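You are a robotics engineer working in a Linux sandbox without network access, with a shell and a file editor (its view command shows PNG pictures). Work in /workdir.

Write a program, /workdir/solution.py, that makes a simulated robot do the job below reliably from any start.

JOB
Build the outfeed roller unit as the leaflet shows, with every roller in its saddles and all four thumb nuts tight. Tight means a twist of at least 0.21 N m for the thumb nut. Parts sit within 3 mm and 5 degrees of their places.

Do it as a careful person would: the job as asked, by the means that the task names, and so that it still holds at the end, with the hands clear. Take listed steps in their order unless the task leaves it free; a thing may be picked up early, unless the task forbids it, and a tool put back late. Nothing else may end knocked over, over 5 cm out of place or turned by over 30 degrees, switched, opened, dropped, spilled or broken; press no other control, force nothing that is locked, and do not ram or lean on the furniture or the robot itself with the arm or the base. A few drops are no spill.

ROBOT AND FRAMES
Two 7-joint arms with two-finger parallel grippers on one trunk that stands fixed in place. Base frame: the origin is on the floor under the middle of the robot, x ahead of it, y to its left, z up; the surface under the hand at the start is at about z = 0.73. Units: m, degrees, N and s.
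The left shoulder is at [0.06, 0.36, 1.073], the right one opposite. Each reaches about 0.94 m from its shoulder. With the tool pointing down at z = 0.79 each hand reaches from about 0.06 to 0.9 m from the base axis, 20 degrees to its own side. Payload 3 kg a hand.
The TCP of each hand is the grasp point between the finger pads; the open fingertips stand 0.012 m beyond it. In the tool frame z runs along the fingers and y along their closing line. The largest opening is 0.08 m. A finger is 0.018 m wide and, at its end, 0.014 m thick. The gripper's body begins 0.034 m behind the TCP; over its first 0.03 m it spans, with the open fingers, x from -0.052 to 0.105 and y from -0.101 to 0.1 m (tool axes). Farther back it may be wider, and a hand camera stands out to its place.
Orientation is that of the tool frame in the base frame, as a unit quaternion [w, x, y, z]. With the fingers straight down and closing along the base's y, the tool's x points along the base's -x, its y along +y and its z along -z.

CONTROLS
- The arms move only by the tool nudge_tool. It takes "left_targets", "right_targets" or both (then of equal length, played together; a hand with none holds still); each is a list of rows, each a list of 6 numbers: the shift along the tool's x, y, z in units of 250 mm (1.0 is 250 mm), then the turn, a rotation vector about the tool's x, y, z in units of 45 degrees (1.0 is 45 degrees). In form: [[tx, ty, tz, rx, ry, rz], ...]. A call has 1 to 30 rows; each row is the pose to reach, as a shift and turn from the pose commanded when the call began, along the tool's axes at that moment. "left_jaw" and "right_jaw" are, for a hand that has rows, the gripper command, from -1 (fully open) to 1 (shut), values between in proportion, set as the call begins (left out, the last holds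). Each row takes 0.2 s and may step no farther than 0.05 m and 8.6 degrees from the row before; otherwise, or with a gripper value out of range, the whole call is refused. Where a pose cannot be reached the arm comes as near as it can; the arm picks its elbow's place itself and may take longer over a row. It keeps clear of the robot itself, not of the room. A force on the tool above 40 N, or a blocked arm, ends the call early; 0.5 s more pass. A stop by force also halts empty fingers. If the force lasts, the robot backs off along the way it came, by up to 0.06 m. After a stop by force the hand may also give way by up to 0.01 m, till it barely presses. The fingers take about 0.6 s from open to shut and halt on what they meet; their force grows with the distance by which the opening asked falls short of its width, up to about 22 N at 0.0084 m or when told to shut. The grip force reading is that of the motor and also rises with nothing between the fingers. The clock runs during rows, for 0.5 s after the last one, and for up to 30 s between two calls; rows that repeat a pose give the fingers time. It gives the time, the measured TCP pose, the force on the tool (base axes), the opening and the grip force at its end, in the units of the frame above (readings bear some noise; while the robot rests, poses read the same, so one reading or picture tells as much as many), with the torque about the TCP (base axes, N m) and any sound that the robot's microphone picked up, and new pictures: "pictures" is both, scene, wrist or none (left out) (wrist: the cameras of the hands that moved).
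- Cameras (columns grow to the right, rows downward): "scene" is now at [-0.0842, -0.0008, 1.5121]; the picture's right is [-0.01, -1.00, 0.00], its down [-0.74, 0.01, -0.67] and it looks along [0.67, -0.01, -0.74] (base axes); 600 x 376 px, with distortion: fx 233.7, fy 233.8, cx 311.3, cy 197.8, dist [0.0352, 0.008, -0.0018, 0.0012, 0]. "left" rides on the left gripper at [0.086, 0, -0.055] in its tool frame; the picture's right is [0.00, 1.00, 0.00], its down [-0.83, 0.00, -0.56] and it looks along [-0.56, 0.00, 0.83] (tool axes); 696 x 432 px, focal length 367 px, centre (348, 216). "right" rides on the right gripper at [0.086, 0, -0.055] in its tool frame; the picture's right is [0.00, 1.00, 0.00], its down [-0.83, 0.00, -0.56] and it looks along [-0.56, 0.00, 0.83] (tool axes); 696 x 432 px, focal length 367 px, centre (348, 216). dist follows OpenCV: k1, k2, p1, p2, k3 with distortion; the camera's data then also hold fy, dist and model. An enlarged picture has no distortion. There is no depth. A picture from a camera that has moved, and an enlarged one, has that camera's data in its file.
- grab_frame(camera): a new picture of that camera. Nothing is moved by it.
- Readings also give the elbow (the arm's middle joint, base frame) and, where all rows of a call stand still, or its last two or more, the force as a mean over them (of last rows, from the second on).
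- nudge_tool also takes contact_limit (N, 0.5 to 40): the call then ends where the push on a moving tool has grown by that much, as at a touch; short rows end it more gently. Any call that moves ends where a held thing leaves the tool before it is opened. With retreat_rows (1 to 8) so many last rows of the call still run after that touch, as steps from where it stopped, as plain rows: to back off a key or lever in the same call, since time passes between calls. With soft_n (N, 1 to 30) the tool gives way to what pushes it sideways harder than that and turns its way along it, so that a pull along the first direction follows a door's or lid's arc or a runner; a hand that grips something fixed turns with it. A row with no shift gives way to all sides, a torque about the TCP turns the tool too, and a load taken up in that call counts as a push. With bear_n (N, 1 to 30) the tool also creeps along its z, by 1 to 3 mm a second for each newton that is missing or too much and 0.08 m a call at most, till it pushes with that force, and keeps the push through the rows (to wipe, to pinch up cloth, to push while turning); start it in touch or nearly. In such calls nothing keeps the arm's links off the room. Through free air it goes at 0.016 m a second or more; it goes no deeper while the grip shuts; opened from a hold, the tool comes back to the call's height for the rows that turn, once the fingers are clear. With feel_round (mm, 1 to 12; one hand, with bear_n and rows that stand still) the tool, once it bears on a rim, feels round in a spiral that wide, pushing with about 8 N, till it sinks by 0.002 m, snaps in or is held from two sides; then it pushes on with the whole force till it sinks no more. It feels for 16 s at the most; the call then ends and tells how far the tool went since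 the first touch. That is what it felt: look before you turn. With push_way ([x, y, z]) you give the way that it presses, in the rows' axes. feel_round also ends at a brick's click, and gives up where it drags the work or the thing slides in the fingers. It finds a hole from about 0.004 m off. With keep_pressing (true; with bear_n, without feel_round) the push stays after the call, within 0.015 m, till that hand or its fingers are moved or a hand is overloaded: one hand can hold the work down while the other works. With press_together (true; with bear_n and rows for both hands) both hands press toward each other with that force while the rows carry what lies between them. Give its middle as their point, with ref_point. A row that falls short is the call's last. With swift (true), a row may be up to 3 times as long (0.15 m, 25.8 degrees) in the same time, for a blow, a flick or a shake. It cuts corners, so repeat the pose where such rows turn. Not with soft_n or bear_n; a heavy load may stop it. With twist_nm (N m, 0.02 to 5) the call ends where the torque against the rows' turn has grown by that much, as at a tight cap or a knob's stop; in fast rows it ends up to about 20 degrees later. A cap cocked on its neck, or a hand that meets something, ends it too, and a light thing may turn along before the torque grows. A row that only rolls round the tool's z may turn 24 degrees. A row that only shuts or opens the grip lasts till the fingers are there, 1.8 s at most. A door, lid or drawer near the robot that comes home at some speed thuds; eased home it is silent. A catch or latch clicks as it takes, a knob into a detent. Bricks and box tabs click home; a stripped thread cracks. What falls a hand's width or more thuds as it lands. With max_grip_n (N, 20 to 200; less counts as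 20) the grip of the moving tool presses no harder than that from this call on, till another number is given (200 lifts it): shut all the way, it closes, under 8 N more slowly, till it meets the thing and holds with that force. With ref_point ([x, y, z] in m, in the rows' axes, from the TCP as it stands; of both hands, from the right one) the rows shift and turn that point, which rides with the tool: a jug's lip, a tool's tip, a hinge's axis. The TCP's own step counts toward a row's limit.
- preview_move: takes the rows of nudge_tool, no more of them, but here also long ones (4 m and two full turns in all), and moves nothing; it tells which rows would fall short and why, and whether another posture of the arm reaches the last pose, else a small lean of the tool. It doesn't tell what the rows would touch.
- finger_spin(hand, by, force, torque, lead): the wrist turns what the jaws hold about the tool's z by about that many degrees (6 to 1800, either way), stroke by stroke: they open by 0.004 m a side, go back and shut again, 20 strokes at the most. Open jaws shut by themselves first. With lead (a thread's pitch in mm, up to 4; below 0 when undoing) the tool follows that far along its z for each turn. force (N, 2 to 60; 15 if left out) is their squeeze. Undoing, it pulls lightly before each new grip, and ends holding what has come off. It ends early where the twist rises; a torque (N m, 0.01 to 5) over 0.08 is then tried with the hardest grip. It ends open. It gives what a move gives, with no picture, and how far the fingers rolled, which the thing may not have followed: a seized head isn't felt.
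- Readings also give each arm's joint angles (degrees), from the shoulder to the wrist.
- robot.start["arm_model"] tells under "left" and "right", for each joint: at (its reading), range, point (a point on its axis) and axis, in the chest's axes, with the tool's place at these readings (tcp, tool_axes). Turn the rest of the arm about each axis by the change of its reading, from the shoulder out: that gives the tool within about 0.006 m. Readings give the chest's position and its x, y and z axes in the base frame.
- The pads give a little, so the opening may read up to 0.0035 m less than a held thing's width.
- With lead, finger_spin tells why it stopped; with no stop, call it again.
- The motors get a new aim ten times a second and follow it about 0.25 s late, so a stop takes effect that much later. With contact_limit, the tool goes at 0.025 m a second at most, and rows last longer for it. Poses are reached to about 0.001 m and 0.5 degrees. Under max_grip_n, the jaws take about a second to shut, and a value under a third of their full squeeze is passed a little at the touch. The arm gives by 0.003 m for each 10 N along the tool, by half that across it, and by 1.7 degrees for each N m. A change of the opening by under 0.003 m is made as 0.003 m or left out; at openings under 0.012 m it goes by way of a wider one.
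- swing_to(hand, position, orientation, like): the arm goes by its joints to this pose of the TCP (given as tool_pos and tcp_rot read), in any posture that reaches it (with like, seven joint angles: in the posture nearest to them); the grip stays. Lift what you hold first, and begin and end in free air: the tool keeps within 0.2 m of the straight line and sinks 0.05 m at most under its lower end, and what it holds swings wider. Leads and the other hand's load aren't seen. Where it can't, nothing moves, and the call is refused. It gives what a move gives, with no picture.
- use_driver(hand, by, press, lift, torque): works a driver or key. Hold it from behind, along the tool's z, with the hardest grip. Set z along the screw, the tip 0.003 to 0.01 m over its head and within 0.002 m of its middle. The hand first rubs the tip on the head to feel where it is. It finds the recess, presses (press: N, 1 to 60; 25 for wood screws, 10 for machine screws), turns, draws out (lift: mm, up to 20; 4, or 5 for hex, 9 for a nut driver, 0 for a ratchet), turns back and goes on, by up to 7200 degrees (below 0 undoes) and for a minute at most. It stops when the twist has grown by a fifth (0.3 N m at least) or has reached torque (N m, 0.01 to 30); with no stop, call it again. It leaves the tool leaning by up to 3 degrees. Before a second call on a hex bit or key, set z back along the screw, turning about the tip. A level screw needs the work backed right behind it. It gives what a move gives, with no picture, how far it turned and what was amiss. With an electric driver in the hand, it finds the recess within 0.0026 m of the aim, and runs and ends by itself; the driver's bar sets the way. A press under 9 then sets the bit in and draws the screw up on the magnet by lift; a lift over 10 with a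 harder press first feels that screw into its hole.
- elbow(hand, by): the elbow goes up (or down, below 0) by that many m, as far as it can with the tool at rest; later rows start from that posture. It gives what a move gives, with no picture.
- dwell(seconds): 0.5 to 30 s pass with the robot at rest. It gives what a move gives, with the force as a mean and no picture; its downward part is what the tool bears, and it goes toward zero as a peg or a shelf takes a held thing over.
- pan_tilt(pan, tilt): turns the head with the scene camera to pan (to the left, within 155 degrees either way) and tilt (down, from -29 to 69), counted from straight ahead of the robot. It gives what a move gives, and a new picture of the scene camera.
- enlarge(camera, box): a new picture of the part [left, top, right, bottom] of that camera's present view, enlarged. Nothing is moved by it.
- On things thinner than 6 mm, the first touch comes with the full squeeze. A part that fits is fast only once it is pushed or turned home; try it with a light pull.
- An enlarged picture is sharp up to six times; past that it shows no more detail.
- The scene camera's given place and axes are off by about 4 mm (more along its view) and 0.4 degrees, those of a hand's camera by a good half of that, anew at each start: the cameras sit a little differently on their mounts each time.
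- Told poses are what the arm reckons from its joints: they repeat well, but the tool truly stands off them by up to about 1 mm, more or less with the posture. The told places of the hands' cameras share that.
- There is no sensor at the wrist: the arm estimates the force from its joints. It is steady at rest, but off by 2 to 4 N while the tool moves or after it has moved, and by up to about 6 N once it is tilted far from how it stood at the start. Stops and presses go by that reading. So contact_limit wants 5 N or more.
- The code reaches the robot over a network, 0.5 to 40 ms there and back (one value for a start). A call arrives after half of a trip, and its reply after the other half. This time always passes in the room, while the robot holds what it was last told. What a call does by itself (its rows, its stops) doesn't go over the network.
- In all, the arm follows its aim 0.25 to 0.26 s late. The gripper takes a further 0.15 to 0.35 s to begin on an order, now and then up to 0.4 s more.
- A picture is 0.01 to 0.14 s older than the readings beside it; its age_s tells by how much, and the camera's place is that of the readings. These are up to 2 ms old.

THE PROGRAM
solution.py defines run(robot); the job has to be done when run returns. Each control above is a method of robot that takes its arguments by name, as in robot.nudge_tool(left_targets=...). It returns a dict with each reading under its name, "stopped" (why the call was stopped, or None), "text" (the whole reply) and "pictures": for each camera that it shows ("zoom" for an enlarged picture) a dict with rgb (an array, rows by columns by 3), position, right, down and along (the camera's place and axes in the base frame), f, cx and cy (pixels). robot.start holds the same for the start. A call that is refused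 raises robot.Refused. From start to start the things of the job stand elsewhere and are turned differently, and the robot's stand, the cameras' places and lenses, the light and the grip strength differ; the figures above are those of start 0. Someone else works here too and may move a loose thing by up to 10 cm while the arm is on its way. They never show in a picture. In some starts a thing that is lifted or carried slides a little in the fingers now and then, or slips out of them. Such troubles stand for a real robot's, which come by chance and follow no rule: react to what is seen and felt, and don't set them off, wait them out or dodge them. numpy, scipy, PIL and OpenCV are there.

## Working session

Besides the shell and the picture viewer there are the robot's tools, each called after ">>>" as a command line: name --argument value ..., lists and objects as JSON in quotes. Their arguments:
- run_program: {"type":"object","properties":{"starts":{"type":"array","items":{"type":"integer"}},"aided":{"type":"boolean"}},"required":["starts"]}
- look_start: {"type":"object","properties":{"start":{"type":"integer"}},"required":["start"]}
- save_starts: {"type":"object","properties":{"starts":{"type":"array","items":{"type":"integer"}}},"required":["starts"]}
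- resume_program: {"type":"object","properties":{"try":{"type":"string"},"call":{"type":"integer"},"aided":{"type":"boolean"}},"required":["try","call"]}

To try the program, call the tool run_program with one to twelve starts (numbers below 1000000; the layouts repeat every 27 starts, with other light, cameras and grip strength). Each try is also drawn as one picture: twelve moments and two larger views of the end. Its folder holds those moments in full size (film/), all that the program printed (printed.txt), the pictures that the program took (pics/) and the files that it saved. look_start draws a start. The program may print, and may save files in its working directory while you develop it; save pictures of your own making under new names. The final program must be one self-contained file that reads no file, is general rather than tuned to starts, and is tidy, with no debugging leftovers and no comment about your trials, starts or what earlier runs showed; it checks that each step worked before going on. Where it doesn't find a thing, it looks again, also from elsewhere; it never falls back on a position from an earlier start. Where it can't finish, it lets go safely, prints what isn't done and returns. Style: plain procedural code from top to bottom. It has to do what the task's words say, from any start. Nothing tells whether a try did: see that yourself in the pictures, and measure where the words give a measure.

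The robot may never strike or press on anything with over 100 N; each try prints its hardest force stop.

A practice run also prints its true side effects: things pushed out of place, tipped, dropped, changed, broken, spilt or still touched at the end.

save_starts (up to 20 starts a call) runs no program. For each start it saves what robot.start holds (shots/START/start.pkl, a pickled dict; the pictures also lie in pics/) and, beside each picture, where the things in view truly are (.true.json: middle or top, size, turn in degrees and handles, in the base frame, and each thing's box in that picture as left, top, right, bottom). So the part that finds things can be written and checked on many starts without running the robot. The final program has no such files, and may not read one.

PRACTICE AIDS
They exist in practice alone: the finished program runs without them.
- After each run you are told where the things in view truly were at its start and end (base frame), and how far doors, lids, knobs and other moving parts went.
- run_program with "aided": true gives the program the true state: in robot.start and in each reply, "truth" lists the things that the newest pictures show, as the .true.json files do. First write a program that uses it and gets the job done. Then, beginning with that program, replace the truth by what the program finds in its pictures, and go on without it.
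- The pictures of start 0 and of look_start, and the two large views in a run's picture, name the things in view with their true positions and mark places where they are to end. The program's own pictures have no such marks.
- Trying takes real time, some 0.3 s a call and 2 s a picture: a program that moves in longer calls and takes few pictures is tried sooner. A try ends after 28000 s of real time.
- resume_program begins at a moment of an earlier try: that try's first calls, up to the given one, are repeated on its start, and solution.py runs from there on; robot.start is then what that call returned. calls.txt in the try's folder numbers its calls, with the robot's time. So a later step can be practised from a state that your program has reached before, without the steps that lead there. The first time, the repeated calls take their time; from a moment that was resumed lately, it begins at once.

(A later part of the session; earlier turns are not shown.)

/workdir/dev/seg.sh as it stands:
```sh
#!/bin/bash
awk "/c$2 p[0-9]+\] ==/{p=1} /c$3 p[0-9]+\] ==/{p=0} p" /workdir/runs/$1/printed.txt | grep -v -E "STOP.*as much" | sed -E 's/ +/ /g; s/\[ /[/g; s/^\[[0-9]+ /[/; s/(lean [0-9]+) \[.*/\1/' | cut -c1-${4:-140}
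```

>>> run_program --starts '[135,136,137,138,139,140,141,142,143,144,146,147]'

```text
start 135: the program ran to its end; ended at 2062 s after 1151 calls; force stops 1, the hardest at 40 N; side effects: none; picture: runs/036_start135/film.png
truly, at the start (base frame, m): side rail middle [0.531, 0.06, 0.756], turned -90.0 degrees; keeper strip middle [0.66, -0.252, 0.753], turned 0.0 degrees; side rail middle [0.805, 0.06, 0.756], turned -90.0 degrees; keeper strip middle [0.66, -0.307, 0.753], turned 0.0 degrees; nylon saddle middle [0.462, -0.239, 0.741], turned 62.0 degrees; nylon saddle middle [0.502, -0.153, 0.75], turned -85.0 degrees; nylon saddle middle [0.486, 0.129, 0.75], turned 84.0 degrees; nylon saddle middle [0.693, -0.354, 0.741], turned -169.0 degrees; nylon saddle middle [0.482, -0.04, 0.75], turned 102.0 degrees; nylon saddle middle [0.854, 0.052, 0.741], turned 93.0 degrees; nylon saddle middle [0.766, -0.179, 0.75], turned 81.0 degrees; nylon saddle middle [0.599, -0.181, 0.75], turned 25.0 degrees; steel roller middle [0.535, 0.341, 0.759], turned 0.0 degrees; steel roller middle [0.605, 0.341, 0.759], turned 0.0 degrees; steel roller middle [0.675, 0.341, 0.759], turned 0.0 degrees; steel roller middle [0.83, 0.37, 0.757], turned -77.0 degrees
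truly, at the end (base frame, m): side rail middle [0.594, 0.062, 0.774], turned -91.0 degrees; keeper strip middle [0.741, 0.06, 0.795], turned 89.0 degrees; side rail middle [0.741, 0.059, 0.774], turned -91.0 degrees; keeper strip middle [0.594, 0.062, 0.795], turned 90.0 degrees; nylon saddle middle [0.742, 0.152, 0.78], turned 89.0 degrees; nylon saddle middle [0.742, 0.09, 0.78], turned 89.0 degrees; nylon saddle middle [0.741, 0.028, 0.78], turned 89.0 degrees; nylon saddle middle [0.593, -0.031, 0.78], turned -91.0 degrees; nylon saddle middle [0.74, -0.034, 0.78], turned 89.0 degrees; steel roller middle [0.668, 0.029, 0.785], turned 89.0 degrees; steel roller middle [0.668, 0.152, 0.785], turned 89.0 degrees; steel roller middle [0.667, -0.033, 0.785], turned -91.0 degrees; steel roller middle [0.668, 0.091, 0.785], turned 89.0 degrees; thumb nut middle [0.74, -0.068, 0.807], turned 69.0 degrees; thumb nut middle [0.592, -0.067, 0.807], turned -126.0 degrees; thumb nut middle [0.594, 0.189, 0.807], turned 42.0 degrees

start 136: the program ran to its end; ended at 1810 s after 940 calls; force stops 0; side effects: none; picture: runs/036_start136/film.png
truly, at the start (base frame, m): side rail middle [0.431, 0.06, 0.756], turned -90.0 degrees; keeper strip middle [0.56, -0.252, 0.753], turned 0.0 degrees; side rail middle [0.705, 0.06, 0.756], turned -90.0 degrees; keeper strip middle [0.56, -0.307, 0.753], turned 0.0 degrees; nylon saddle middle [0.433, -0.116, 0.75], turned 122.0 degrees; nylon saddle middle [0.357, -0.138, 0.738], turned 133.0 degrees; nylon saddle middle [0.735, -0.242, 0.75], turned -149.0 degrees; nylon saddle middle [0.351, -0.015, 0.742], turned 92.0 degrees; nylon saddle middle [0.425, -0.19, 0.75], turned -13.0 degrees; nylon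 saddle middle [0.599, -0.212, 0.75], turned 87.0 degrees; nylon saddle middle [0.571, -0.133, 0.75], turned -93.0 degrees; nylon saddle middle [0.767, 0.058, 0.738], turned 73.0 degrees; steel roller middle [0.435, 0.341, 0.759], turned 0.0 degrees; steel roller middle [0.505, 0.341, 0.759], turned 0.0 degrees; steel roller middle [0.575, 0.341, 0.759], turned 0.0 degrees; steel roller middle [0.708, 0.331, 0.757], turned 24.0 degrees
truly, at the end (base frame, m): side rail middle [0.634, 0.058, 0.774], turned -90.0 degrees; keeper strip middle [0.486, 0.059, 0.795], turned 90.0 degrees; side rail middle [0.486, 0.058, 0.774], turned -90.0 degrees; keeper strip middle [0.634, 0.058, 0.795], turned 90.0 degrees; nylon saddle middle [0.634, 0.089, 0.78], turned -90.0 degrees; nylon saddle middle [0.634, -0.035, 0.78], turned 90.0 degrees; nylon saddle middle [0.635, 0.151, 0.78], turned -90.0 degrees; nylon saddle middle [0.634, 0.027, 0.78], turned -90.0 degrees; nylon saddle middle [0.486, -0.035, 0.78], turned 90.0 degrees; steel roller middle [0.56, -0.035, 0.785], turned -90.0 degrees; steel roller middle [0.56, 0.027, 0.785], turned -90.0 degrees; steel roller middle [0.561, 0.089, 0.785], turned -90.0 degrees; steel roller middle [0.561, 0.151, 0.785], turned 90.0 degrees; thumb nut middle [0.488, 0.187, 0.807], turned -82.0 degrees; thumb nut middle [0.486, -0.069, 0.807], turned 135.0 degrees; thumb nut middle [0.634, -0.07, 0.807], turned -146.0 degrees

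start 137: the program ran to its end; ended at 1669 s after 1097 calls; force stops 14, the hardest at 52 N; side effects: none; picture: runs/036_start137/film.png
truly, at the start (base frame, m): side rail middle [0.581, 0.06, 0.756], turned -90.0 degrees; keeper strip middle [0.71, -0.252, 0.753], turned 0.0 degrees; side rail middle [0.855, 0.06, 0.756], turned -90.0 degrees; keeper strip middle [0.71, -0.307, 0.753], turned 0.0 degrees; nylon saddle middle [0.517, 0.103, 0.745], turned 23.0 degrees; nylon saddle middle [0.521, -0.296, 0.746], turned 135.0 degrees; nylon saddle middle [0.888, -0.229, 0.75], turned 128.0 degrees; nylon saddle middle [0.536, 0.003, 0.75], turned -112.0 degrees; nylon saddle middle [0.518, -0.111, 0.745], turned 0.0 degrees; nylon saddle middle [0.675, -0.158, 0.75], turned -172.0 degrees; nylon saddle middle [0.501, -0.047, 0.738], turned -100.0 degrees; nylon saddle middle [0.913, -0.178, 0.738], turned 72.0 degrees; steel roller middle [0.585, 0.341, 0.759], turned 0.0 degrees; steel roller middle [0.655, 0.341, 0.759], turned 0.0 degrees; steel roller middle [0.725, 0.341, 0.759], turned 0.0 degrees; steel roller middle [0.83, 0.326, 0.757], turned -169.0 degrees
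truly, at the end (base frame, m): side rail middle [0.697, -0.017, 0.774], turned -75.0 degrees; keeper strip middle [0.554, -0.058, 0.795], turned 105.0 degrees; side rail middle [0.553, -0.058, 0.774], turned -75.0 degrees; keeper strip middle [0.697, -0.018, 0.795], turned 105.0 degrees; nylon saddle middle [0.562, -0.088, 0.78], turned 105.0 degrees; nylon saddle middle [0.578, -0.148, 0.78], turned 106.0 degrees; nylon saddle middle [0.705, -0.047, 0.78], turned 106.0 degrees; steel roller middle [0.634, -0.068, 0.785], turned -74.0 degrees; steel roller middle [0.618, -0.008, 0.785], turned 106.0 degrees; steel roller middle [0.65, -0.127, 0.785], turned -74.0 degrees; steel roller middle [0.602, 0.052, 0.785], turned -74.0 degrees; thumb nut middle [0.541, -0.165, 0.746], turned -131.0 degrees; thumb nut middle [0.695, -0.158, 0.764], turned 139.0 degrees; thumb nut middle [0.72, -0.209, 0.746], turned -88.0 degrees; thumb nut middle [0.588, -0.181, 0.807], turned 96.0 degrees

start 138: the program ran to its end; ended at 1991 s after 1063 calls; force stops 0; side effects: none; picture: runs/036_start138/film.png
truly, at the start (base frame, m): side rail middle [0.581, -0.09, 0.756], turned -90.0 degrees; keeper strip middle [0.71, -0.402, 0.753], turned 0.0 degrees; side rail middle [0.923, -0.181, 0.743], turned 90.0 degrees; keeper strip middle [0.71, -0.457, 0.753], turned 0.0 degrees; nylon saddle middle [0.507, -0.236, 0.738], turned -87.0 degrees; nylon saddle middle [0.512, -0.383, 0.738], turned -136.0 degrees; nylon saddle middle [0.666, -0.29, 0.75], turned 7.0 degrees; nylon saddle middle [0.609, -0.271, 0.75], turned 7.0 degrees; nylon saddle middle [0.607, -0.509, 0.741], turned 163.0 degrees; nylon saddle middle [0.811, -0.514, 0.738], turned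 -175.0 degrees; nylon saddle middle [0.505, -0.099, 0.738], turned -89.0 degrees; nylon saddle middle [0.545, -0.329, 0.75], turned -132.0 degrees; steel roller middle [0.585, 0.191, 0.759], turned 0.0 degrees; steel roller middle [0.655, 0.191, 0.759], turned 0.0 degrees; steel roller middle [0.725, 0.191, 0.759], turned 0.0 degrees; steel roller middle [0.868, 0.169, 0.757], turned -162.0 degrees
truly, at the end (base frame, m): side rail middle [0.638, -0.092, 0.774], turned -90.0 degrees; keeper strip middle [0.787, -0.091, 0.795], turned 90.0 degrees; side rail middle [0.787, -0.091, 0.774], turned 90.0 degrees; keeper strip middle [0.639, -0.092, 0.795], turned 90.0 degrees; nylon saddle middle [0.638, -0.123, 0.78], turned -90.0 degrees; nylon saddle middle [0.638, -0.061, 0.78], turned -90.0 degrees; nylon saddle middle [0.786, 0.002, 0.78], turned 90.0 degrees; nylon saddle middle [0.787, -0.06, 0.78], turned -90.0 degrees; nylon saddle middle [0.639, -0.185, 0.78], turned -90.0 degrees; steel roller middle [0.712, -0.184, 0.785], turned -90.0 degrees; steel roller middle [0.711, -0.06, 0.785], turned 90.0 degrees; steel roller middle [0.712, 0.001, 0.785], turned -90.0 degrees; steel roller middle [0.712, -0.123, 0.785], turned -90.0 degrees; thumb nut middle [0.638, 0.037, 0.807], turned -39.0 degrees; thumb nut middle [0.64, -0.219, 0.807], turned -23.0 degrees; thumb nut middle [0.788, -0.218, 0.807], turned -134.0 degrees

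start 139: the program ran to its end; ended at 1860 s after 1021 calls; force stops 0; side effects: none; picture: runs/036_start139/film.png
truly, at the start (base frame, m): side rail middle [0.409, 0.08, 0.756], turned -95.0 degrees; keeper strip middle [0.56, -0.252, 0.753], turned 0.0 degrees; side rail middle [0.704, -0.005, 0.756], turned -89.0 degrees; keeper strip middle [0.56, -0.307, 0.753], turned 0.0 degrees; nylon saddle middle [0.592, -0.198, 0.75], turned 50.0 degrees; nylon saddle middle [0.432, -0.21, 0.75], turned 116.0 degrees; nylon saddle middle [0.361, -0.11, 0.741], turned -110.0 degrees; nylon saddle middle [0.51, -0.179, 0.75], turned -20.0 degrees; nylon saddle middle [0.485, -0.131, 0.75], turned -168.0 degrees; nylon saddle middle [0.366, -0.183, 0.741], turned -86.0 degrees; nylon saddle middle [0.59, -0.115, 0.75], turned -43.0 degrees; nylon saddle middle [0.731, -0.272, 0.75], turned 54.0 degrees; steel roller middle [0.435, 0.341, 0.759], turned 0.0 degrees; steel roller middle [0.505, 0.341, 0.759], turned 0.0 degrees; steel roller middle [0.575, 0.341, 0.759], turned 0.0 degrees; steel roller middle [0.703, 0.386, 0.757], turned 84.0 degrees
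truly, at the end (base frame, m): side rail middle [0.642, 0.057, 0.774], turned -90.0 degrees; keeper strip middle [0.495, 0.058, 0.795], turned 90.0 degrees; side rail middle [0.494, 0.06, 0.774], turned -90.0 degrees; keeper strip middle [0.643, 0.057, 0.795], turned 90.0 degrees; nylon saddle middle [0.641, -0.036, 0.78], turned 90.0 degrees; nylon saddle middle [0.642, 0.026, 0.78], turned -90.0 degrees; nylon saddle middle [0.493, -0.033, 0.78], turned -91.0 degrees; nylon saddle middle [0.643, 0.089, 0.78], turned 90.0 degrees; nylon saddle middle [0.643, 0.15, 0.78], turned 90.0 degrees; steel roller middle [0.568, 0.152, 0.785], turned -91.0 degrees; steel roller middle [0.567, -0.035, 0.785], turned 89.0 degrees; steel roller middle [0.567, 0.027, 0.785], turned 89.0 degrees; steel roller middle [0.568, 0.09, 0.785], turned -91.0 degrees; thumb nut middle [0.493, -0.069, 0.807], turned -69.0 degrees; thumb nut middle [0.641, -0.07, 0.807], turned 150.0 degrees; thumb nut middle [0.643, 0.186, 0.807], turned -142.0 degrees

start 140: the program ran to its end; ended at 2148 s after 1126 calls; force stops 0; side effects: none; picture: runs/036_start140/film.png
truly, at the start (base frame, m): side rail middle [0.518, 0.054, 0.756], turned -89.0 degrees; keeper strip middle [0.66, -0.252, 0.753], turned 0.0 degrees; side rail middle [0.805, 0.06, 0.756], turned -90.0 degrees; keeper strip middle [0.66, -0.307, 0.753], turned 0.0 degrees; nylon saddle middle [0.462, -0.31, 0.738], turned -62.0 degrees; nylon saddle middle [0.522, -0.157, 0.75], turned 51.0 degrees; nylon saddle middle [0.466, -0.07, 0.745], turned -24.0 degrees; nylon saddle middle [0.853, -0.073, 0.745], turned 174.0 degrees; nylon saddle middle [0.6, -0.359, 0.738], turned -127.0 degrees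; nylon saddle middle [0.455, -0.251, 0.738], turned -60.0 degrees; nylon saddle middle [0.86, -0.17, 0.742], turned 79.0 degrees; nylon saddle middle [0.729, -0.155, 0.75], turned -132.0 degrees; steel roller middle [0.535, 0.341, 0.759], turned 0.0 degrees; steel roller middle [0.605, 0.341, 0.759], turned 0.0 degrees; steel roller middle [0.813, 0.359, 0.757], turned 166.0 degrees; steel roller middle [0.745, 0.341, 0.759], turned 0.0 degrees
truly, at the end (base frame, m): side rail middle [0.736, 0.054, 0.774], turned -90.0 degrees; keeper strip middle [0.735, 0.053, 0.795], turned 90.0 degrees; side rail middle [0.587, 0.053, 0.774], turned -90.0 degrees; keeper strip middle [0.588, 0.053, 0.795], turned 90.0 degrees; nylon saddle middle [0.736, -0.039, 0.78], turned -90.0 degrees; nylon saddle middle [0.736, 0.085, 0.78], turned 90.0 degrees; nylon saddle middle [0.736, 0.147, 0.78], turned 90.0 degrees; nylon saddle middle [0.587, -0.04, 0.78], turned -90.0 degrees; nylon saddle middle [0.736, 0.023, 0.78], turned 90.0 degrees; steel roller middle [0.66, 0.084, 0.785], turned 90.0 degrees; steel roller middle [0.663, -0.04, 0.785], turned 90.0 degrees; steel roller middle [0.661, 0.023, 0.785], turned -90.0 degrees; steel roller middle [0.662, 0.146, 0.785], turned 90.0 degrees; thumb nut middle [0.588, 0.182, 0.807], turned -19.0 degrees; thumb nut middle [0.588, -0.074, 0.807], turned -6.0 degrees; thumb nut middle [0.736, -0.074, 0.807], turned -38.0 degrees

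start 141: the program ran to its end; ended at 1980 s after 1310 calls; force stops 0; side effects: none; picture: runs/036_start141/film.png
truly, at the start (base frame, m): side rail middle [0.481, 0.11, 0.756], turned -90.0 degrees; keeper strip middle [0.61, -0.202, 0.753], turned 0.0 degrees; side rail middle [0.755, 0.11, 0.756], turned -90.0 degrees; keeper strip middle [0.61, -0.257, 0.753], turned 0.0 degrees; nylon saddle middle [0.48, -0.123, 0.75], turned -94.0 degrees; nylon saddle middle [0.434, 0.007, 0.75], turned -73.0 degrees; nylon saddle middle [0.789, -0.111, 0.75], turned 15.0 degrees; nylon saddle middle [0.652, -0.142, 0.75], turned -84.0 degrees; nylon saddle middle [0.802, 0.131, 0.745], turned -7.0 degrees; nylon saddle middle [0.419, -0.151, 0.745], turned -9.0 degrees; nylon saddle middle [0.602, -0.071, 0.75], turned 98.0 degrees; nylon saddle middle [0.555, -0.309, 0.738], turned 176.0 degrees; steel roller middle [0.485, 0.391, 0.759], turned 0.0 degrees; steel roller middle [0.555, 0.391, 0.759], turned 0.0 degrees; steel roller middle [0.625, 0.391, 0.759], turned 0.0 degrees; steel roller middle [0.774, 0.435, 0.757], turned -14.0 degrees
truly, at the end (base frame, m): side rail middle [0.693, 0.051, 0.809], turned -90.0 degrees; keeper strip middle [0.61, -0.202, 0.753], turned 0.0 degrees; side rail middle [0.545, 0.11, 0.774], turned -90.0 degrees; keeper strip middle [0.61, -0.257, 0.753], turned 0.0 degrees; nylon saddle middle [0.48, -0.123, 0.75], turned -94.0 degrees; nylon saddle middle [0.434, 0.007, 0.75], turned -73.0 degrees; nylon saddle middle [0.789, -0.111, 0.75], turned 15.0 degrees; nylon saddle middle [0.652, -0.142, 0.75], turned -84.0 degrees; nylon saddle middle [0.803, 0.131, 0.745], turned -5.0 degrees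; nylon saddle middle [0.419, -0.151, 0.745], turned -8.0 degrees; nylon saddle middle [0.602, -0.071, 0.75], turned 98.0 degrees; nylon saddle middle [0.555, -0.309, 0.738], turned 176.0 degrees; steel roller middle [0.485, 0.391, 0.759], turned 0.0 degrees; steel roller middle [0.555, 0.391, 0.759], turned 0.0 degrees; steel roller middle [0.625, 0.391, 0.759], turned 0.0 degrees; steel roller middle [0.774, 0.435, 0.757], turned -14.0 degrees

start 142: the program ran to its end; ended at 1798 s after 957 calls; force stops 0; side effects: none; picture: runs/036_start142/film.png
truly, at the start (base frame, m): side rail middle [0.531, 0.06, 0.756], turned -90.0 degrees; keeper strip middle [0.66, -0.252, 0.753], turned 0.0 degrees; side rail middle [0.805, 0.06, 0.756], turned -90.0 degrees; keeper strip middle [0.66, -0.307, 0.753], turned 0.0 degrees; nylon saddle middle [0.612, -0.177, 0.75], turned -28.0 degrees; nylon saddle middle [0.562, -0.126, 0.75], turned 167.0 degrees; nylon saddle middle [0.465, -0.108, 0.741], turned 24.0 degrees; nylon saddle middle [0.861, -0.063, 0.738], turned -64.0 degrees; nylon saddle middle [0.521, -0.134, 0.75], turned 57.0 degrees; nylon saddle middle [0.752, -0.183, 0.75], turned 170.0 degrees; nylon saddle middle [0.548, -0.212, 0.75], turned 22.0 degrees; nylon saddle middle [0.67, -0.138, 0.75], turned 108.0 degrees; steel roller middle [0.535, 0.341, 0.759], turned 0.0 degrees; steel roller middle [0.605, 0.341, 0.759], turned 0.0 degrees; steel roller middle [0.675, 0.341, 0.759], turned 0.0 degrees; steel roller middle [0.795, 0.347, 0.757], turned 109.0 degrees
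truly, at the end (base frame, m): side rail middle [0.589, 0.057, 0.774], turned -89.0 degrees; keeper strip middle [0.738, 0.061, 0.795], turned 91.0 degrees; side rail middle [0.738, 0.061, 0.774], turned -89.0 degrees; keeper strip middle [0.59, 0.057, 0.795], turned 91.0 degrees; nylon saddle middle [0.736, 0.154, 0.78], turned -89.0 degrees; nylon saddle middle [0.739, -0.032, 0.78], turned 92.0 degrees; nylon saddle middle [0.737, 0.092, 0.78], turned 91.0 degrees; nylon saddle middle [0.738, 0.03, 0.78], turned 91.0 degrees; nylon saddle middle [0.591, -0.036, 0.78], turned 91.0 degrees; steel roller middle [0.662, 0.09, 0.785], turned 91.0 degrees; steel roller middle [0.665, -0.034, 0.785], turned -88.0 degrees; steel roller middle [0.662, 0.151, 0.785], turned 91.0 degrees; steel roller middle [0.664, 0.028, 0.785], turned 91.0 degrees; thumb nut middle [0.588, 0.186, 0.807], turned 39.0 degrees; thumb nut middle [0.736, 0.188, 0.807], turned 146.0 degrees; thumb nut middle [0.592, -0.07, 0.807], turned -109.0 degrees

start 143: the program ran to its end; ended at 1778 s after 830 calls; force stops 0; side effects: none; picture: runs/036_start143/film.png
truly, at the start (base frame, m): side rail middle [0.481, -0.04, 0.756], turned -90.0 degrees; keeper strip middle [0.61, -0.352, 0.753], turned 0.0 degrees; side rail middle [0.755, -0.04, 0.756], turned -90.0 degrees; keeper strip middle [0.61, -0.407, 0.753], turned 0.0 degrees; nylon saddle middle [0.415, -0.244, 0.741], turned -75.0 degrees; nylon saddle middle [0.504, -0.269, 0.75], turned 160.0 degrees; nylon saddle middle [0.464, -0.218, 0.75], turned -119.0 degrees; nylon saddle middle [0.617, -0.303, 0.75], turned -159.0 degrees; nylon saddle middle [0.674, -0.463, 0.742], turned 82.0 degrees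; nylon saddle middle [0.433, -0.001, 0.75], turned 101.0 degrees; nylon saddle middle [0.708, -0.224, 0.75], turned -179.0 degrees; nylon saddle middle [0.659, -0.224, 0.75], turned -61.0 degrees; steel roller middle [0.485, 0.241, 0.759], turned 0.0 degrees; steel roller middle [0.555, 0.241, 0.759], turned 0.0 degrees; steel roller middle [0.625, 0.241, 0.759], turned 0.0 degrees; steel roller middle [0.695, 0.241, 0.759], turned 0.0 degrees
truly, at the end (base frame, m): side rail middle [0.539, -0.044, 0.774], turned -90.0 degrees; keeper strip middle [0.539, -0.044, 0.795], turned 90.0 degrees; side rail middle [0.686, -0.045, 0.774], turned -91.0 degrees; keeper strip middle [0.686, -0.046, 0.795], turned 89.0 degrees; nylon saddle middle [0.538, -0.137, 0.78], turned -90.0 degrees; nylon saddle middle [0.685, -0.138, 0.78], turned -91.0 degrees; nylon saddle middle [0.687, -0.015, 0.78], turned 89.0 degrees; nylon saddle middle [0.54, 0.049, 0.78], turned 89.0 degrees; nylon saddle middle [0.538, -0.075, 0.78], turned 90.0 degrees; nylon saddle middle [0.686, -0.076, 0.78], turned -91.0 degrees; steel roller middle [0.613, -0.076, 0.785], turned -90.0 degrees; steel roller middle [0.614, 0.048, 0.785], turned 89.0 degrees; steel roller middle [0.613, -0.014, 0.785], turned -91.0 degrees; steel roller middle [0.612, -0.138, 0.785], turned 90.0 degrees; thumb nut middle [0.54, 0.085, 0.807], turned 127.0 degrees; thumb nut middle [0.688, 0.083, 0.807], turned 23.0 degrees

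start 144: the program ran to its end; ended at 2125 s after 1061 calls; force stops 0; side effects: none; picture: runs/036_start144/film.png
truly, at the start (base frame, m): side rail middle [0.409, -0.128, 0.756], turned 86.0 degrees; keeper strip middle [0.56, -0.352, 0.753], turned 0.0 degrees; side rail middle [0.705, -0.04, 0.756], turned -90.0 degrees; keeper strip middle [0.56, -0.407, 0.753], turned 0.0 degrees; nylon saddle middle [0.397, -0.306, 0.75], turned -27.0 degrees; nylon saddle middle [0.369, -0.366, 0.745], turned 171.0 degrees; nylon saddle middle [0.753, -0.215, 0.745], turned -4.0 degrees; nylon saddle middle [0.543, -0.453, 0.745], turned -47.0 degrees; nylon saddle middle [0.759, -0.072, 0.738], turned 89.0 degrees; nylon saddle middle [0.437, -0.295, 0.75], turned -174.0 degrees; nylon saddle middle [0.613, -0.457, 0.738], turned -137.0 degrees; nylon saddle middle [0.466, -0.229, 0.75], turned 149.0 degrees; steel roller middle [0.435, 0.241, 0.759], turned 0.0 degrees; steel roller middle [0.505, 0.241, 0.759], turned 0.0 degrees; steel roller middle [0.575, 0.241, 0.759], turned 0.0 degrees; steel roller middle [0.645, 0.241, 0.759], turned 0.0 degrees
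truly, at the end (base frame, m): side rail middle [0.637, -0.046, 0.774], turned 89.0 degrees; keeper strip middle [0.489, -0.046, 0.795], turned 90.0 degrees; side rail middle [0.49, -0.046, 0.774], turned -90.0 degrees; keeper strip middle [0.636, -0.047, 0.795], turned 90.0 degrees; nylon saddle middle [0.638, -0.015, 0.78], turned -91.0 degrees; nylon saddle middle [0.489, -0.139, 0.78], turned -90.0 degrees; nylon saddle middle [0.49, -0.077, 0.78], turned 89.0 degrees; nylon saddle middle [0.639, 0.047, 0.78], turned 89.0 degrees; nylon saddle middle [0.491, -0.016, 0.78], turned 90.0 degrees; nylon saddle middle [0.491, 0.046, 0.78], turned -90.0 degrees; nylon saddle middle [0.636, -0.139, 0.78], turned 89.0 degrees; nylon saddle middle [0.637, -0.077, 0.78], turned -90.0 degrees; steel roller middle [0.565, 0.047, 0.785], turned 90.0 degrees; steel roller middle [0.564, -0.015, 0.785], turned 90.0 degrees; steel roller middle [0.563, -0.077, 0.785], turned -90.0 degrees; steel roller middle [0.563, -0.138, 0.785], turned 90.0 degrees

start 146: the program ran to its end; ended at 1544 s after 808 calls; force stops 0; side effects: none; picture: runs/036_start146/film.png
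truly, at the start (base frame, m): side rail middle [0.481, 0.06, 0.756], turned -90.0 degrees; keeper strip middle [0.61, -0.252, 0.753], turned 0.0 degrees; side rail middle [0.755, 0.06, 0.756], turned -90.0 degrees; keeper strip middle [0.61, -0.307, 0.753], turned 0.0 degrees; nylon saddle middle [0.628, -0.358, 0.741], turned -60.0 degrees; nylon saddle middle [0.657, -0.215, 0.75], turned 94.0 degrees; nylon saddle middle [0.62, -0.206, 0.75], turned -4.0 degrees; nylon saddle middle [0.416, -0.174, 0.745], turned 5.0 degrees; nylon saddle middle [0.464, -0.214, 0.75], turned 55.0 degrees; nylon saddle middle [0.58, -0.116, 0.75], turned 150.0 degrees; nylon saddle middle [0.706, -0.357, 0.738], turned -152.0 degrees; nylon saddle middle [0.654, -0.134, 0.75], turned -4.0 degrees; steel roller middle [0.485, 0.341, 0.759], turned 0.0 degrees; steel roller middle [0.555, 0.341, 0.759], turned 0.0 degrees; steel roller middle [0.625, 0.341, 0.759], turned 0.0 degrees; steel roller middle [0.746, 0.341, 0.757], turned 179.0 degrees
truly, at the end (base frame, m): side rail middle [0.69, 0.059, 0.774], turned -89.0 degrees; keeper strip middle [0.689, 0.059, 0.795], turned 91.0 degrees; side rail middle [0.542, 0.057, 0.774], turned -89.0 degrees; keeper strip middle [0.542, 0.057, 0.795], turned 91.0 degrees; nylon saddle middle [0.692, -0.034, 0.78], turned -89.0 degrees; nylon saddle middle [0.691, 0.028, 0.78], turned 91.0 degrees; nylon saddle middle [0.543, -0.036, 0.78], turned 91.0 degrees; nylon saddle middle [0.689, 0.152, 0.78], turned 91.0 degrees; nylon saddle middle [0.69, 0.09, 0.78], turned 91.0 degrees; steel roller middle [0.616, 0.089, 0.785], turned -89.0 degrees; steel roller middle [0.615, 0.151, 0.785], turned 90.0 degrees; steel roller middle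 [0.617, -0.035, 0.785], turned 91.0 degrees; steel roller middle [0.617, 0.026, 0.785], turned 91.0 degrees; thumb nut middle [0.541, 0.186, 0.807], turned -131.0 degrees; thumb nut middle [0.689, 0.187, 0.807], turned -148.0 degrees; thumb nut middle [0.691, -0.069, 0.807], turned 57.0 degrees

start 147: the program ran to its end; ended at 1736 s after 857 calls; force stops 0; side effects: none; picture: runs/036_start147/film.png
truly, at the start (base frame, m): side rail middle [0.481, 0.01, 0.756], turned -90.0 degrees; keeper strip middle [0.61, -0.302, 0.753], turned 0.0 degrees; side rail middle [0.768, 0.029, 0.756], turned 103.0 degrees; keeper strip middle [0.61, -0.357, 0.753], turned 0.0 degrees; nylon saddle middle [0.518, -0.252, 0.75], turned -162.0 degrees; nylon saddle middle [0.441, -0.069, 0.75], turned 79.0 degrees; nylon saddle middle [0.431, -0.275, 0.75], turned 110.0 degrees; nylon saddle middle [0.629, -0.229, 0.75], turned -105.0 degrees; nylon saddle middle [0.455, -0.409, 0.741], turned -161.0 degrees; nylon saddle middle [0.586, -0.413, 0.738], turned -179.0 degrees; nylon saddle middle [0.435, -0.194, 0.75], turned -65.0 degrees; nylon saddle middle [0.644, -0.4, 0.746], turned 138.0 degrees; steel roller middle [0.441, 0.299, 0.757], turned 8.0 degrees; steel roller middle [0.555, 0.291, 0.759], turned 0.0 degrees; steel roller middle [0.625, 0.291, 0.759], turned 0.0 degrees; steel roller middle [0.8, 0.303, 0.755], turned -75.0 degrees
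truly, at the end (base frame, m): side rail middle [0.54, 0.01, 0.774], turned -91.0 degrees; keeper strip middle [0.687, 0.009, 0.795], turned 89.0 degrees; side rail middle [0.687, 0.007, 0.774], turned 89.0 degrees; keeper strip middle [0.54, 0.01, 0.795], turned 89.0 degrees; nylon saddle middle [0.686, -0.085, 0.78], turned 89.0 degrees; nylon saddle middle [0.687, 0.038, 0.78], turned -91.0 degrees; nylon saddle middle [0.688, 0.1, 0.78], turned -91.0 degrees; nylon saddle middle [0.687, -0.024, 0.78], turned -90.0 degrees; nylon saddle middle [0.539, -0.083, 0.78], turned -91.0 degrees; steel roller middle [0.614, 0.102, 0.785], turned 89.0 degrees; steel roller middle [0.613, 0.04, 0.785], turned 89.0 degrees; steel roller middle [0.613, -0.084, 0.785], turned -91.0 degrees; steel roller middle [0.613, -0.023, 0.785], turned 89.0 degrees; thumb nut middle [0.537, -0.118, 0.807], turned -157.0 degrees; thumb nut middle [0.689, 0.136, 0.807], turned 119.0 degrees; thumb nut middle [0.541, 0.138, 0.807], turned -161.0 degrees
```

```bash
cd /workdir; python3 dev/brief.py 036_start137 036_start141 | cut -c1-260 | head -70
```

```text
## 036_start137 (8 plain) 
survey True [sid [70 73] sad [74 66 69 70 74 69 65 60] rol [72 66 65 62] kee [73 69] thu [64 62 68 61] bas [71] mat [78] rol [75] sti [86] lea [69]]
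c88 rai (855,60,757) l c10.0 w32+25 l15 noseat noins:p64 down
c108 rai#1 (722,61,774) l c1.6 w26+25 l0 S1
c184 sad (517,103,745) u0.9 l c5.2 w16+25 l8 S3
c238 sad (501,-47,738) u-0.0 r c16.0 w24+25 l31 noseat noins:p111 down
c259 sad#1 (627,-163,750) l c3.6 w24+25 l8 S4
c287 sad (518,-110,745) u0.9 l c5.2 w16+25 l6 S1
c313 sad (913,-178,737) u-0.0 r c41.5 w24+7 l29 load!w23.6:p132 noins:p132 e(0,0,5) down
c336 sad#1 (622,-169,747) u0.0 l c23.7 w24+17 l25 load!w23.6:p137 noins:p137 e(1,0,4) down
c359 sad#2 (606,-152,748) u-0.0 l c17.1 w24+25 l23 noseat noins:p142 REF REF down
c382 sad (888,-228,749) r c11.7 w24+17 l23 noseat noins:p147 down
c405 sad#1 (708,42,768) l c4.2 w16+25 l0 S7
c433 sad (522,-296,745) u0.8 r c7.4 w16+25 l20 load!w15.6:p163 S0
c461 sad#3 (711,104,768) l c4.2 w16+25 l0 e(0,0,8) felt(-3,-1,0) S6
c516 rol (655,341,758) l c1.5 w36+25 l0 load!w35.0:p184 noins:p184 down
c537 rol#1 (702,317,757) l c2.6 w36+11 l0 S2
c671 nut (851,-126,747) r c12.3 w29+25 l15 noseat noins:p231 down
c692 nut#1 (630,-167,746) r c2.3 w29+25 l0 sp1030 S1 sp1120 S1 SPINSTOP[the grip shut on nothing] sp566 unit!:p245
c739 nut#2 (627,-56,807) r c2.9 w29+25 l0 noseat noins:p248 STOP[swing_to stopped (right hand): the held thing left the tool; the ] SOUND ['heard: thud'] down +nut searched
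c774 nut (615,-77,807) r c2.1 w29+25 l0 noseat noins:p257 STOP[nudge_tool stopped in row 6 (right hand): the force on the tool p] e(7,27,38) STOP[swing_to stopped (right hand): the held thing left the tool; the ] SOUND ['heard: thud'] STOP[nudge_tool stopped i
c817 nut (774,-181,747) r c2.3 w29+25 l0 e(0,0,7) notake:p265
c830 nut#1 (774,-181,746) r c2.3 w29+25 l0 e(0,0,13) notake:p267
c839 nut#2 (774,-181,746) e(8,-9,16) r c2.3 w29+25 l0 STOP[nudge_tool stopped in row 2 (right hand): the force on the tool p] e(8,-8,26) notake:p269
c847 nut (834,-189,747) r c5.8 w29+25 l0 noseat noins:p272 STOP[nudge_tool stopped in row 5 (right hand): the force on the tool p] e(0,0,40) STOP[nudge_tool stopped in row 3 (right hand): the force on the tool p] e(33,12,39) STOP[nudge_tool stopped in row 4 (r
c879 nut#1 (578,-182,810) u0.8 r c4.3 w29+25 l37 e(0,0,9) notake:p276
c888 nut#2 (578,-182,809) u0.8 r c4.4 w29+25 l37 e(1,0,15) notake:p278
c899 nut (906,-281,744) u0.1 r c31.2 w29+25 l22 noseat noins:p281 STOP[nudge_tool stopped in row 6 (right hand): the force on the tool p] e(5,-2,32) STOP[nudge_tool stopped in row 3 (right hand): the force on the tool p] e(4,1,15) e(7,-10,11) STOP[nudge_tool s
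c949 nut (589,-184,808) r c2.1 w29+25 l0 e(1,0,15) notake:p291
c956 nut#1 (589,-184,807) r c2.2 w29+25 l0 e(1,1,13) notake:p293
c965 nut#2 (589,-184,807) r c6.1 w29+25 l0 e(1,0,13) notake:p295
c974 nut#3 (774,-181,746) notake:p297
c980 nut#4 (774,-182,746) e(6,-12,14) r c2.8 w29+25 l0 STOP[nudge_tool stopped in row 2 (right hand): the force on the tool p] e(2,-9,21) notake:p299
c988 nut#5 (774,-181,746) r c2.8 w29+25 l0 unit!:p303 unit!:p304 noins:p304 STOP[nudge_tool stopped in row 5 (right hand): the force on the tool p] e(1,2,22) STOP[nudge_tool stopped in row 3 (right hand): the force on the tool p] e(3,-3,9) e(5,-5,6) STOP[nudge
survey False [sid [77 77] sad [80 80 68 80 82 81 74 82] rol [73 72 69 73] kee [66 64] thu [75 70 65] bas [71] mat [78] rol [75] sti [86] lea [69]]
Not done: 4 x thumb nut not in place
END real 2357
## 036_start141 (1 plain) 
survey True [sid [79 65] sad [77 74 76 70 78 71 73 74] rol [69 67 61 58] kee [76 71] thu [68 72 77 71] bas [75] mat [78] rol [74] sti [89] lea [64]]
c88 rai (479,110,755) notake:p63
c93 rai#1 (481,110,756) r c2.7 w26+11 l0 sway sway sway sway sway sway sway sway noseat noins:p82 down
c190 rai#2 (484,53,756) l c2.2 w26+17 l0 sway sway sway sway sway sway sway sway sway sway sway sway noins:p119 down
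c268 rai#3 (754,192,757) l c1.9 w26+25 l7 sway sway sway sway sway sway sway sway sway sway sway sway noins:p147 REF down
c350 rai#4 (747,111,757) l c4.8 w26+17 l23 sway sway e(0,0,22)
c382 rai#5 (693,111,790) LOST:p162 notake:p162 searched searched searched searched searched searched searched searched searched searched searched searched searched
Not done: 1 x side rail not in place, 8 x saddle not in place, 4 x roller not in place, 2 x keeper strip not in place, 4 x thumb nut not in place
END real 2751
```

```bash
cd /workdir; dev/seg.sh 036_start137 692 774 230 | head -70
```

```text
[c692 p233] == thumb nut try 1 at [630 -167 746] up [0. -0. 1.] real 1521
[c698 p235] found True seat None sup 0.69 moved [0.7 -0.6 0.8] 
[c698 p235] grip right c2.3 w29+25 lean 0 held [0. -0. 10.]
[c702 p235] move right True err [0. -0.1 0.5] [-0.4 -0.1 -0.1] goal [630 -168 756] lean 0
[c704 p235] take True
[c705 p236] load True w27.7 sup 0.62 d [-0.2 0. -0.3] [0. 0.5 -0. ]
[c709 p237] load True w27.7 sup 0.58 d [0.1 -0. 0.1] [-0. -0.2 0. ]
[c709 p237] unit True [0.7 0.7 -0. ] [-0.0, -0.0, -0.14]
[c711 p238] load True w27.7 sup 0.62 d [-0. 0.1 -0. ] [0. 0.2 -0. ]
[c711 p238] unit True [0.1 -0.1 -0.1] [0.0, 0.0, -0.02]
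[c713 p238] move right True err [-0. 0. 1.1] [-0.1 -0. -0. ] goal [644 -69 824] lean 0
[c713 p238] pushed [0. 0.4 0.1]
[c714 p239] load True w27.7 sup 0.58 d [0.1 -0. 0.2] [-0. 0.3 0. ]
[c714 p239] insert True
[c715 p239] spin 1030.0 7
[c715 p239] joints [26.6, 36.9, -0.1, 103.8, 0.1, 38.8, -3.6] [45.4, 39.7, -20.3, 102.7, 19.6, 41.0, 114.6]
[c721 p241] unit True [-0.2 -0.2 -0. ] [-0.0, -0.01, 0.31]
[c721 p241] found True seat 1 sup 0.78 moved [0.2 -0.6 -0.4] 
[c724 p241] move right True err [-0.7 0.4 -0.2] [0.1 -0.1 -0. ] goal [644 -69 820] lean 0
[c725 p241] spin 1120.0 7
[c725 p241] joints [25.6, 37.6, 1.0, 103.4, -1.0, 39.0, -92.9] [45.1, 40.6, -20.2, 102.1, 21.3, 41.5, 113.4]
[c730 p243] unit True [0. 0.4 -0.1] [-0.0, -0.0, -0.08]
[c730 p243] found True seat 1 sup 0.78 moved [0. -0.7 -3.6] 
[c733 p243] move right True err [0.1 -0. 0.1] [0.1 -0.1 0.2] goal [643 -69 816] lean 0
[c734 p243] STOP finger_spin the grip shut on nothing
[c734 p243] spin 566.0 6
[c734 p243] joints [25.7, 37.9, 0.8, 103.4, -0.8, 38.6, -93.2] [44.5, 40.0, -19.5, 103.4, 18.0, 39.8, 63.5]
[c739 p245] unit False [0. 0. 0.] [0.0, 0.0, 0.0]
[c739 p245] found True seat None sup 0.67 moved [-16.6 12.6 0.4] 
[c739 p245] tighten None
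[c739 p245] == thumb nut try 2 at [627 -56 807] up [0. 0. 1.] real 1809
[c744 p247] found True seat None sup 0.66 moved [0.7 -0.1 -0.3] 
[c744 p247] grip right c2.9 w29+25 lean 0 held [0. -0. 10.]
[c746 p247] move right True err [0.3 -0.3 -0.2] [-0.1 -0.1 0.3] goal [628 -57 816] lean 0
[c748 p247] move right True err [-0.8 -0.4 -2.7] [-0.6 0.2 -0.2] goal [628 -57 856] lean 0
[c748 p247] take True
[c749 p248] load True w27.7 sup 0.61 d [0.3 0. 0. ] [0. 6.3 -0. ]
[c749 p248] noseat [0.6 0. 9.8] [-0. -173.7 -0. ]
[c749 p248] insert False
[c750 p248] move right True err [0.8 -0.4 2.6] [-0. -0.2 0.1] goal [627 -57 916] lean 1
[c751 p248] STOP swing_to stopped (right hand): the held thing left the tool; the commanded pose is now the measured one
[c751 p248] SOUND ['heard: thud']
[c751 p248] set_down None
[c774 p254] added thumb nut [615 -77 807] 0.70 
[c774 p254] search_near None
```

View /workdir/runs/036_start137/film.png

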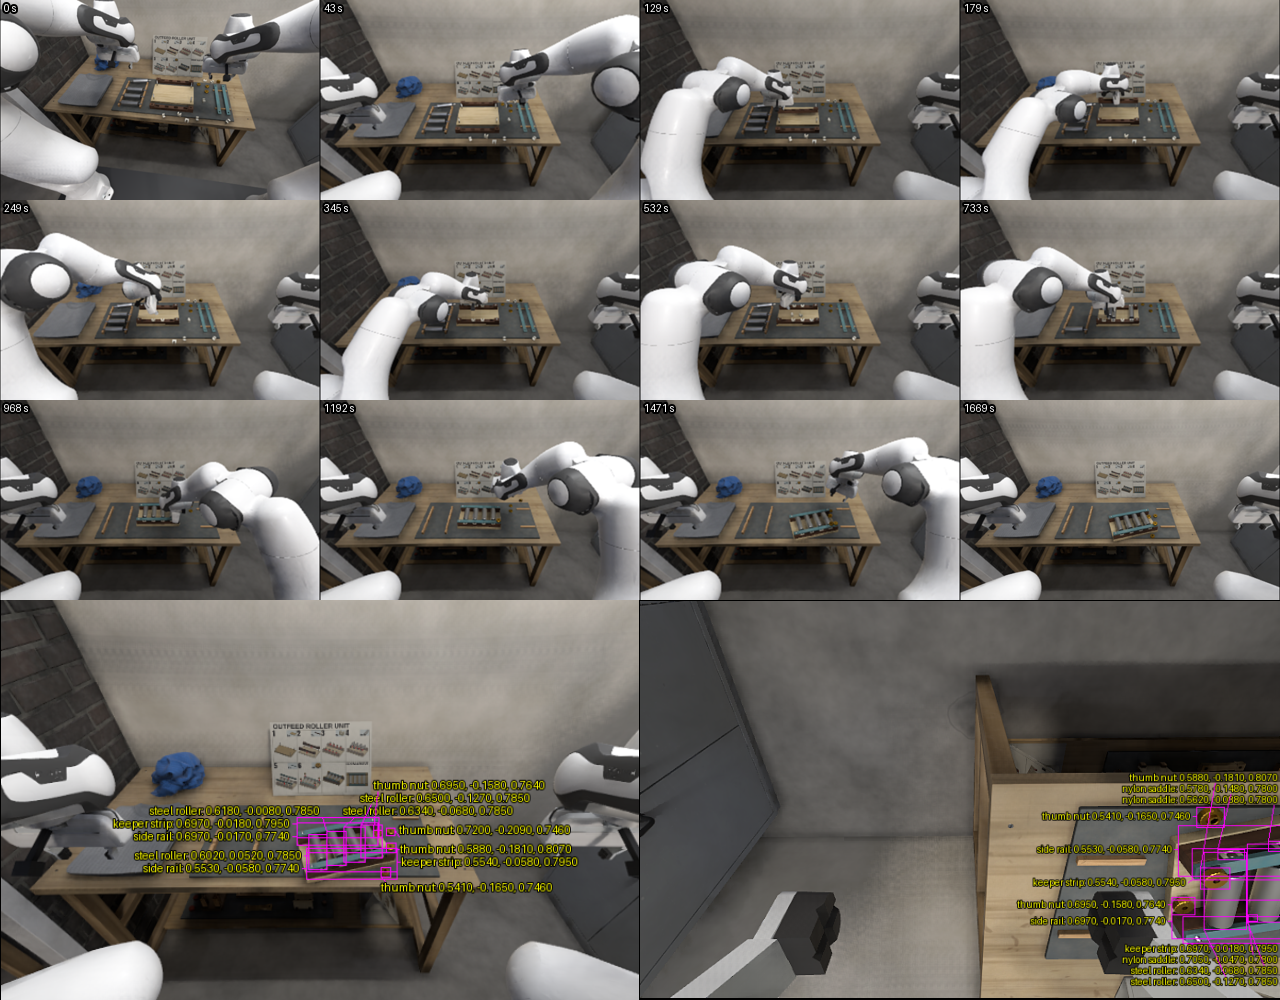

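```bash
cd /workdir; dev/seg.sh 036_start141 93 190 170 | head -75; for r in $(ls runs | grep -E '^03[0-9]_'); do n=$(grep -c 'unit False' runs/$r/printed.txt); [ $n -gt 0 ] && echo $r $n; done; grep -h -m2 -E 'STOP' runs/036_start135/printed.txt | cut -c1-250
```

```text
[c93 p63] == side rail try 1 at [481 110 756] up [0. -0. 1.] real 437
[c101 p65] found True seat None sup 0.54 moved [9.9 -4.7 -1.2] 
[c101 p65] grip right c2.7 w26+11 lean 0 held [-0. -0. 2.]
[c103 p65] move right True err [-0.4 0.1 0.3] [-0.2 0. 0.4] goal [491 105 757] lean 0
[c105 p65] take True
[c106 p66] load True w25.8 sup 0.77 d [0. 0. -0.1] [-0. -0.4 0. ]
[c110 p67] load True w25.8 sup 0.79 d [-0. 0. 0.] [0. -0. 0.]
[c110 p67] unit True [-0. -0.4 0. ] [-0.0, 0.0, 0.1]
[c112 p68] load True w25.8 sup 0.72 d [0. 0. 0.] [-0. 0.1 0. ]
[c112 p68] unit True [0.3 0.1 -0.5] [-0.01, 0.01, -0.05]
[c114 p68] move right True err [-0.7 0.3 0.8] [-0.2 -0.2 0.2] goal [543 110 819] lean 0
[c115 p69] load True w25.8 sup 0.79 d [-0.1 -0.1 -0.1] [-0. 2.6 -0.1]
[c115 p69] ends [1. -11.1]
[c116 p69] sway [-0.1 -0.1 -2.6] [-0.8, 0.7, 0.8]
[c117 p69] move right True err [0.3 0.2 0.5] [0.1 -0. -0.1] goal [543 110 819] lean 2
[c118 p70] load True w25.8 sup 0.79 d [-0.3 0. 0. ] [0. 3.1 0. ]
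[c118 p70] ends [1.4 -12.4]
[c119 p70] sway [0.5 0. -3.1] [-0.4, -0.3, 0.5]
[c120 p70] move right True err [0.1 0.3 -0.1] [-0.3 -0.2 -0.2] goal [543 109 819] lean 5
[c121 p71] load True w25.8 sup 0.72 d [-0.1 -0.1 -0. ] [-0. 2.8 -0. ]
[c121 p71] ends [0.9 -13. ]
[c122 p71] sway [-0.9 -0.2 -2.1] [-0.4, 1.5, 1.3]
[c123 p71] move right True err [0.7 0.1 -0.1] [-0.1 0.2 0. ] goal [543 109 819] lean 8
[c124 p72] load True w25.8 sup 0.70 d [-0.5 0.1 0.2] [0. 3.3 0.1]
[c124 p72] ends [1.3 -13.8]
[c125 p72] sway [-0.2 -0.2 -3.1] [-0.3, 0.7, 0.7]
[c125 p72] pushed [0.6 41.6 3.2]
[c126 p73] load True w25.8 sup 0.74 d [-0. -0.1 0. ] [-0. 1.7 -0. ]
[c128 p74] load True w25.8 sup 0.74 d [-0.1 -0. -0.1] [0. -0.1 0. ]
[c132 p75] load True w25.8 sup 0.76 d [0. 0. -0.] [-0. -0. -0.]
[c132 p75] unit True [-0.1 0.1 1.2] [-0.0, -0.0, 0.03]
[c134 p76] load True w25.8 sup 0.73 d [-0. 0. 0.1] [0. -0.1 0. ]
[c134 p76] unit True [0.1 0. 0.2] [-0.01, 0.01, -0.08]
[c136 p76] move right True err [-0. 0.3 0.7] [-0.4 0.2 0.1] goal [691 109 820] lean 13
[c137 p77] load True w25.8 sup 0.66 d [0. -0. -0.] [-0. 1.6 -0. ]
[c137 p77] ends [-0.7 -9.9]
[c138 p77] sway [0.5 -0.4 -2.5] [-0.1, 1.1, 2.2]
[c139 p77] move right True err [-0.1 -1.1 0.2] [-0.4 -0.3 0.2] goal [691 109 820] lean 14
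[c140 p78] load True w25.8 sup 0.71 d [-0.2 0. -0.1] [0. 2. 0.]
[c140 p78] ends [-0.3 -11.2]
[c141 p78] sway [0.1 0.8 -2.7] [-1.2, 0.4, 2.0]
[c142 p78] move right True err [-0.3 0.1 0.4] [-0.2 -0. 0.1] goal [691 108 820] lean 16
[c143 p79] load True w25.8 sup 0.64 d [-0. -0. 0.] [0. 2.2 -0. ]
[c143 p79] ends [-0.3 -11. ]
[c144 p79] sway [0.3 0.2 -3. ] [0.4, 0.1, 0.5]
[c145 p79] move right True err [-0.4 0.2 0.2] [-0.4 -0.4 0.2] goal [691 108 820] lean 19
[c146 p80] load True w25.8 sup 0.61 d [-0. -0.1 -0. ] [-0.1 2. -0. ]
[c146 p80] ends [-0.3 -11.3]
[c147 p80] sway [0.3 -0.8 -2.8] [0.7, 1.2, 0.7]
[c147 p80] pushed [0.6 42.4 2.1]
[c148 p81] load True w25.8 sup 0.62 d [-0.5 0.1 -0.2] [0. 1.5 0. ]
[c150 p82] load True w25.8 sup 0.58 d [-0. -0. 0.] [0. -0. 0.]
[c150 p82] noseat [-1.8 -0.1 2.2] [-0.1 -157.8 0. ]
[c150 p82] insert False
[c154 p82] move right True err [-0.2 0.6 1.2] [0.3 0.1 -0.1] goal [484 51 758] lean 21
[c160 p84] unit True [-0. 0.4 -0.3] [0.01, -0.03, 0.1]
[c160 p84] found True seat None sup 0.47 moved [0.1 -1.3 -2.1] 
[c160 p84] set_down None
[c160 p84] == side rail try 0 at [754 111 754] up [0. -0. 1.] real 615
[c168 p86] found True seat None sup 0.77 moved [0.6 -0.8 2.8] 
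[c168 p86] grip left c1.6 w26+25 lean 0 held [-0. -0. 2.]
[c170 p86] move left True err [0.1 -0. -0.3] [0.1 0.2 -0. ] goal [755 110 759] lean 0
[c172 p86] take True
[c173 p87] load True w25.8 sup 0.75 d [-1. -0. 0.2] [-0. -0.5 -0. ]
[c177 p88] load True w25.8 sup 0.74 d [0. -0. 0.] [-0. 0. -0.]
[c177 p88] unit True [1. -1. 0.6] [0.03, -0.0, -0.01]
[c179 p89] load True w25.8 sup 0.73 d [0. -0. 0.] [0. 0.2 0. ]
[c179 p89] unit True [0. 0. 0.1] [0.01, 0.01, 0.01]
[c181 p89] move left True err [-0.1 0.1 -0.5] [0. -0.1 0.3] goal [544 110 820] lean 0
[c182 p90] load True w25.8 sup 0.77 d [0. 0. -0.] [0. -0.1 0. ]
[c182 p90] ends [-6.5 -6.5]
[c183 p90] move left True err [0.2 -0.7 1.5] [-0. -0.1 -0.2] goal [544 110 775] lean 0
[c183 p90] pushed [0.7 0.8 0.2]
[c184 p91] load True w25.8 sup 0.73 d [-0.1 -0. -0. ] [-0. -0.5 -0. ]
[c184 p91] ends [-51.3 -49.1]
034_start14 3
036_start137 3
036_start140 1
[318 c246 p135]    STOP nudge_tool stopped in row 3 (right hand): the force on the tool changed by as much as was asked; the commanded pose now lies on the row's line, as far along as t
[354 c269 p140]    STOP nudge_tool stopped in row 3 (right hand): the force on the tool changed by as much as was asked; the commanded pose now lies on the row's line, as far along as t
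```

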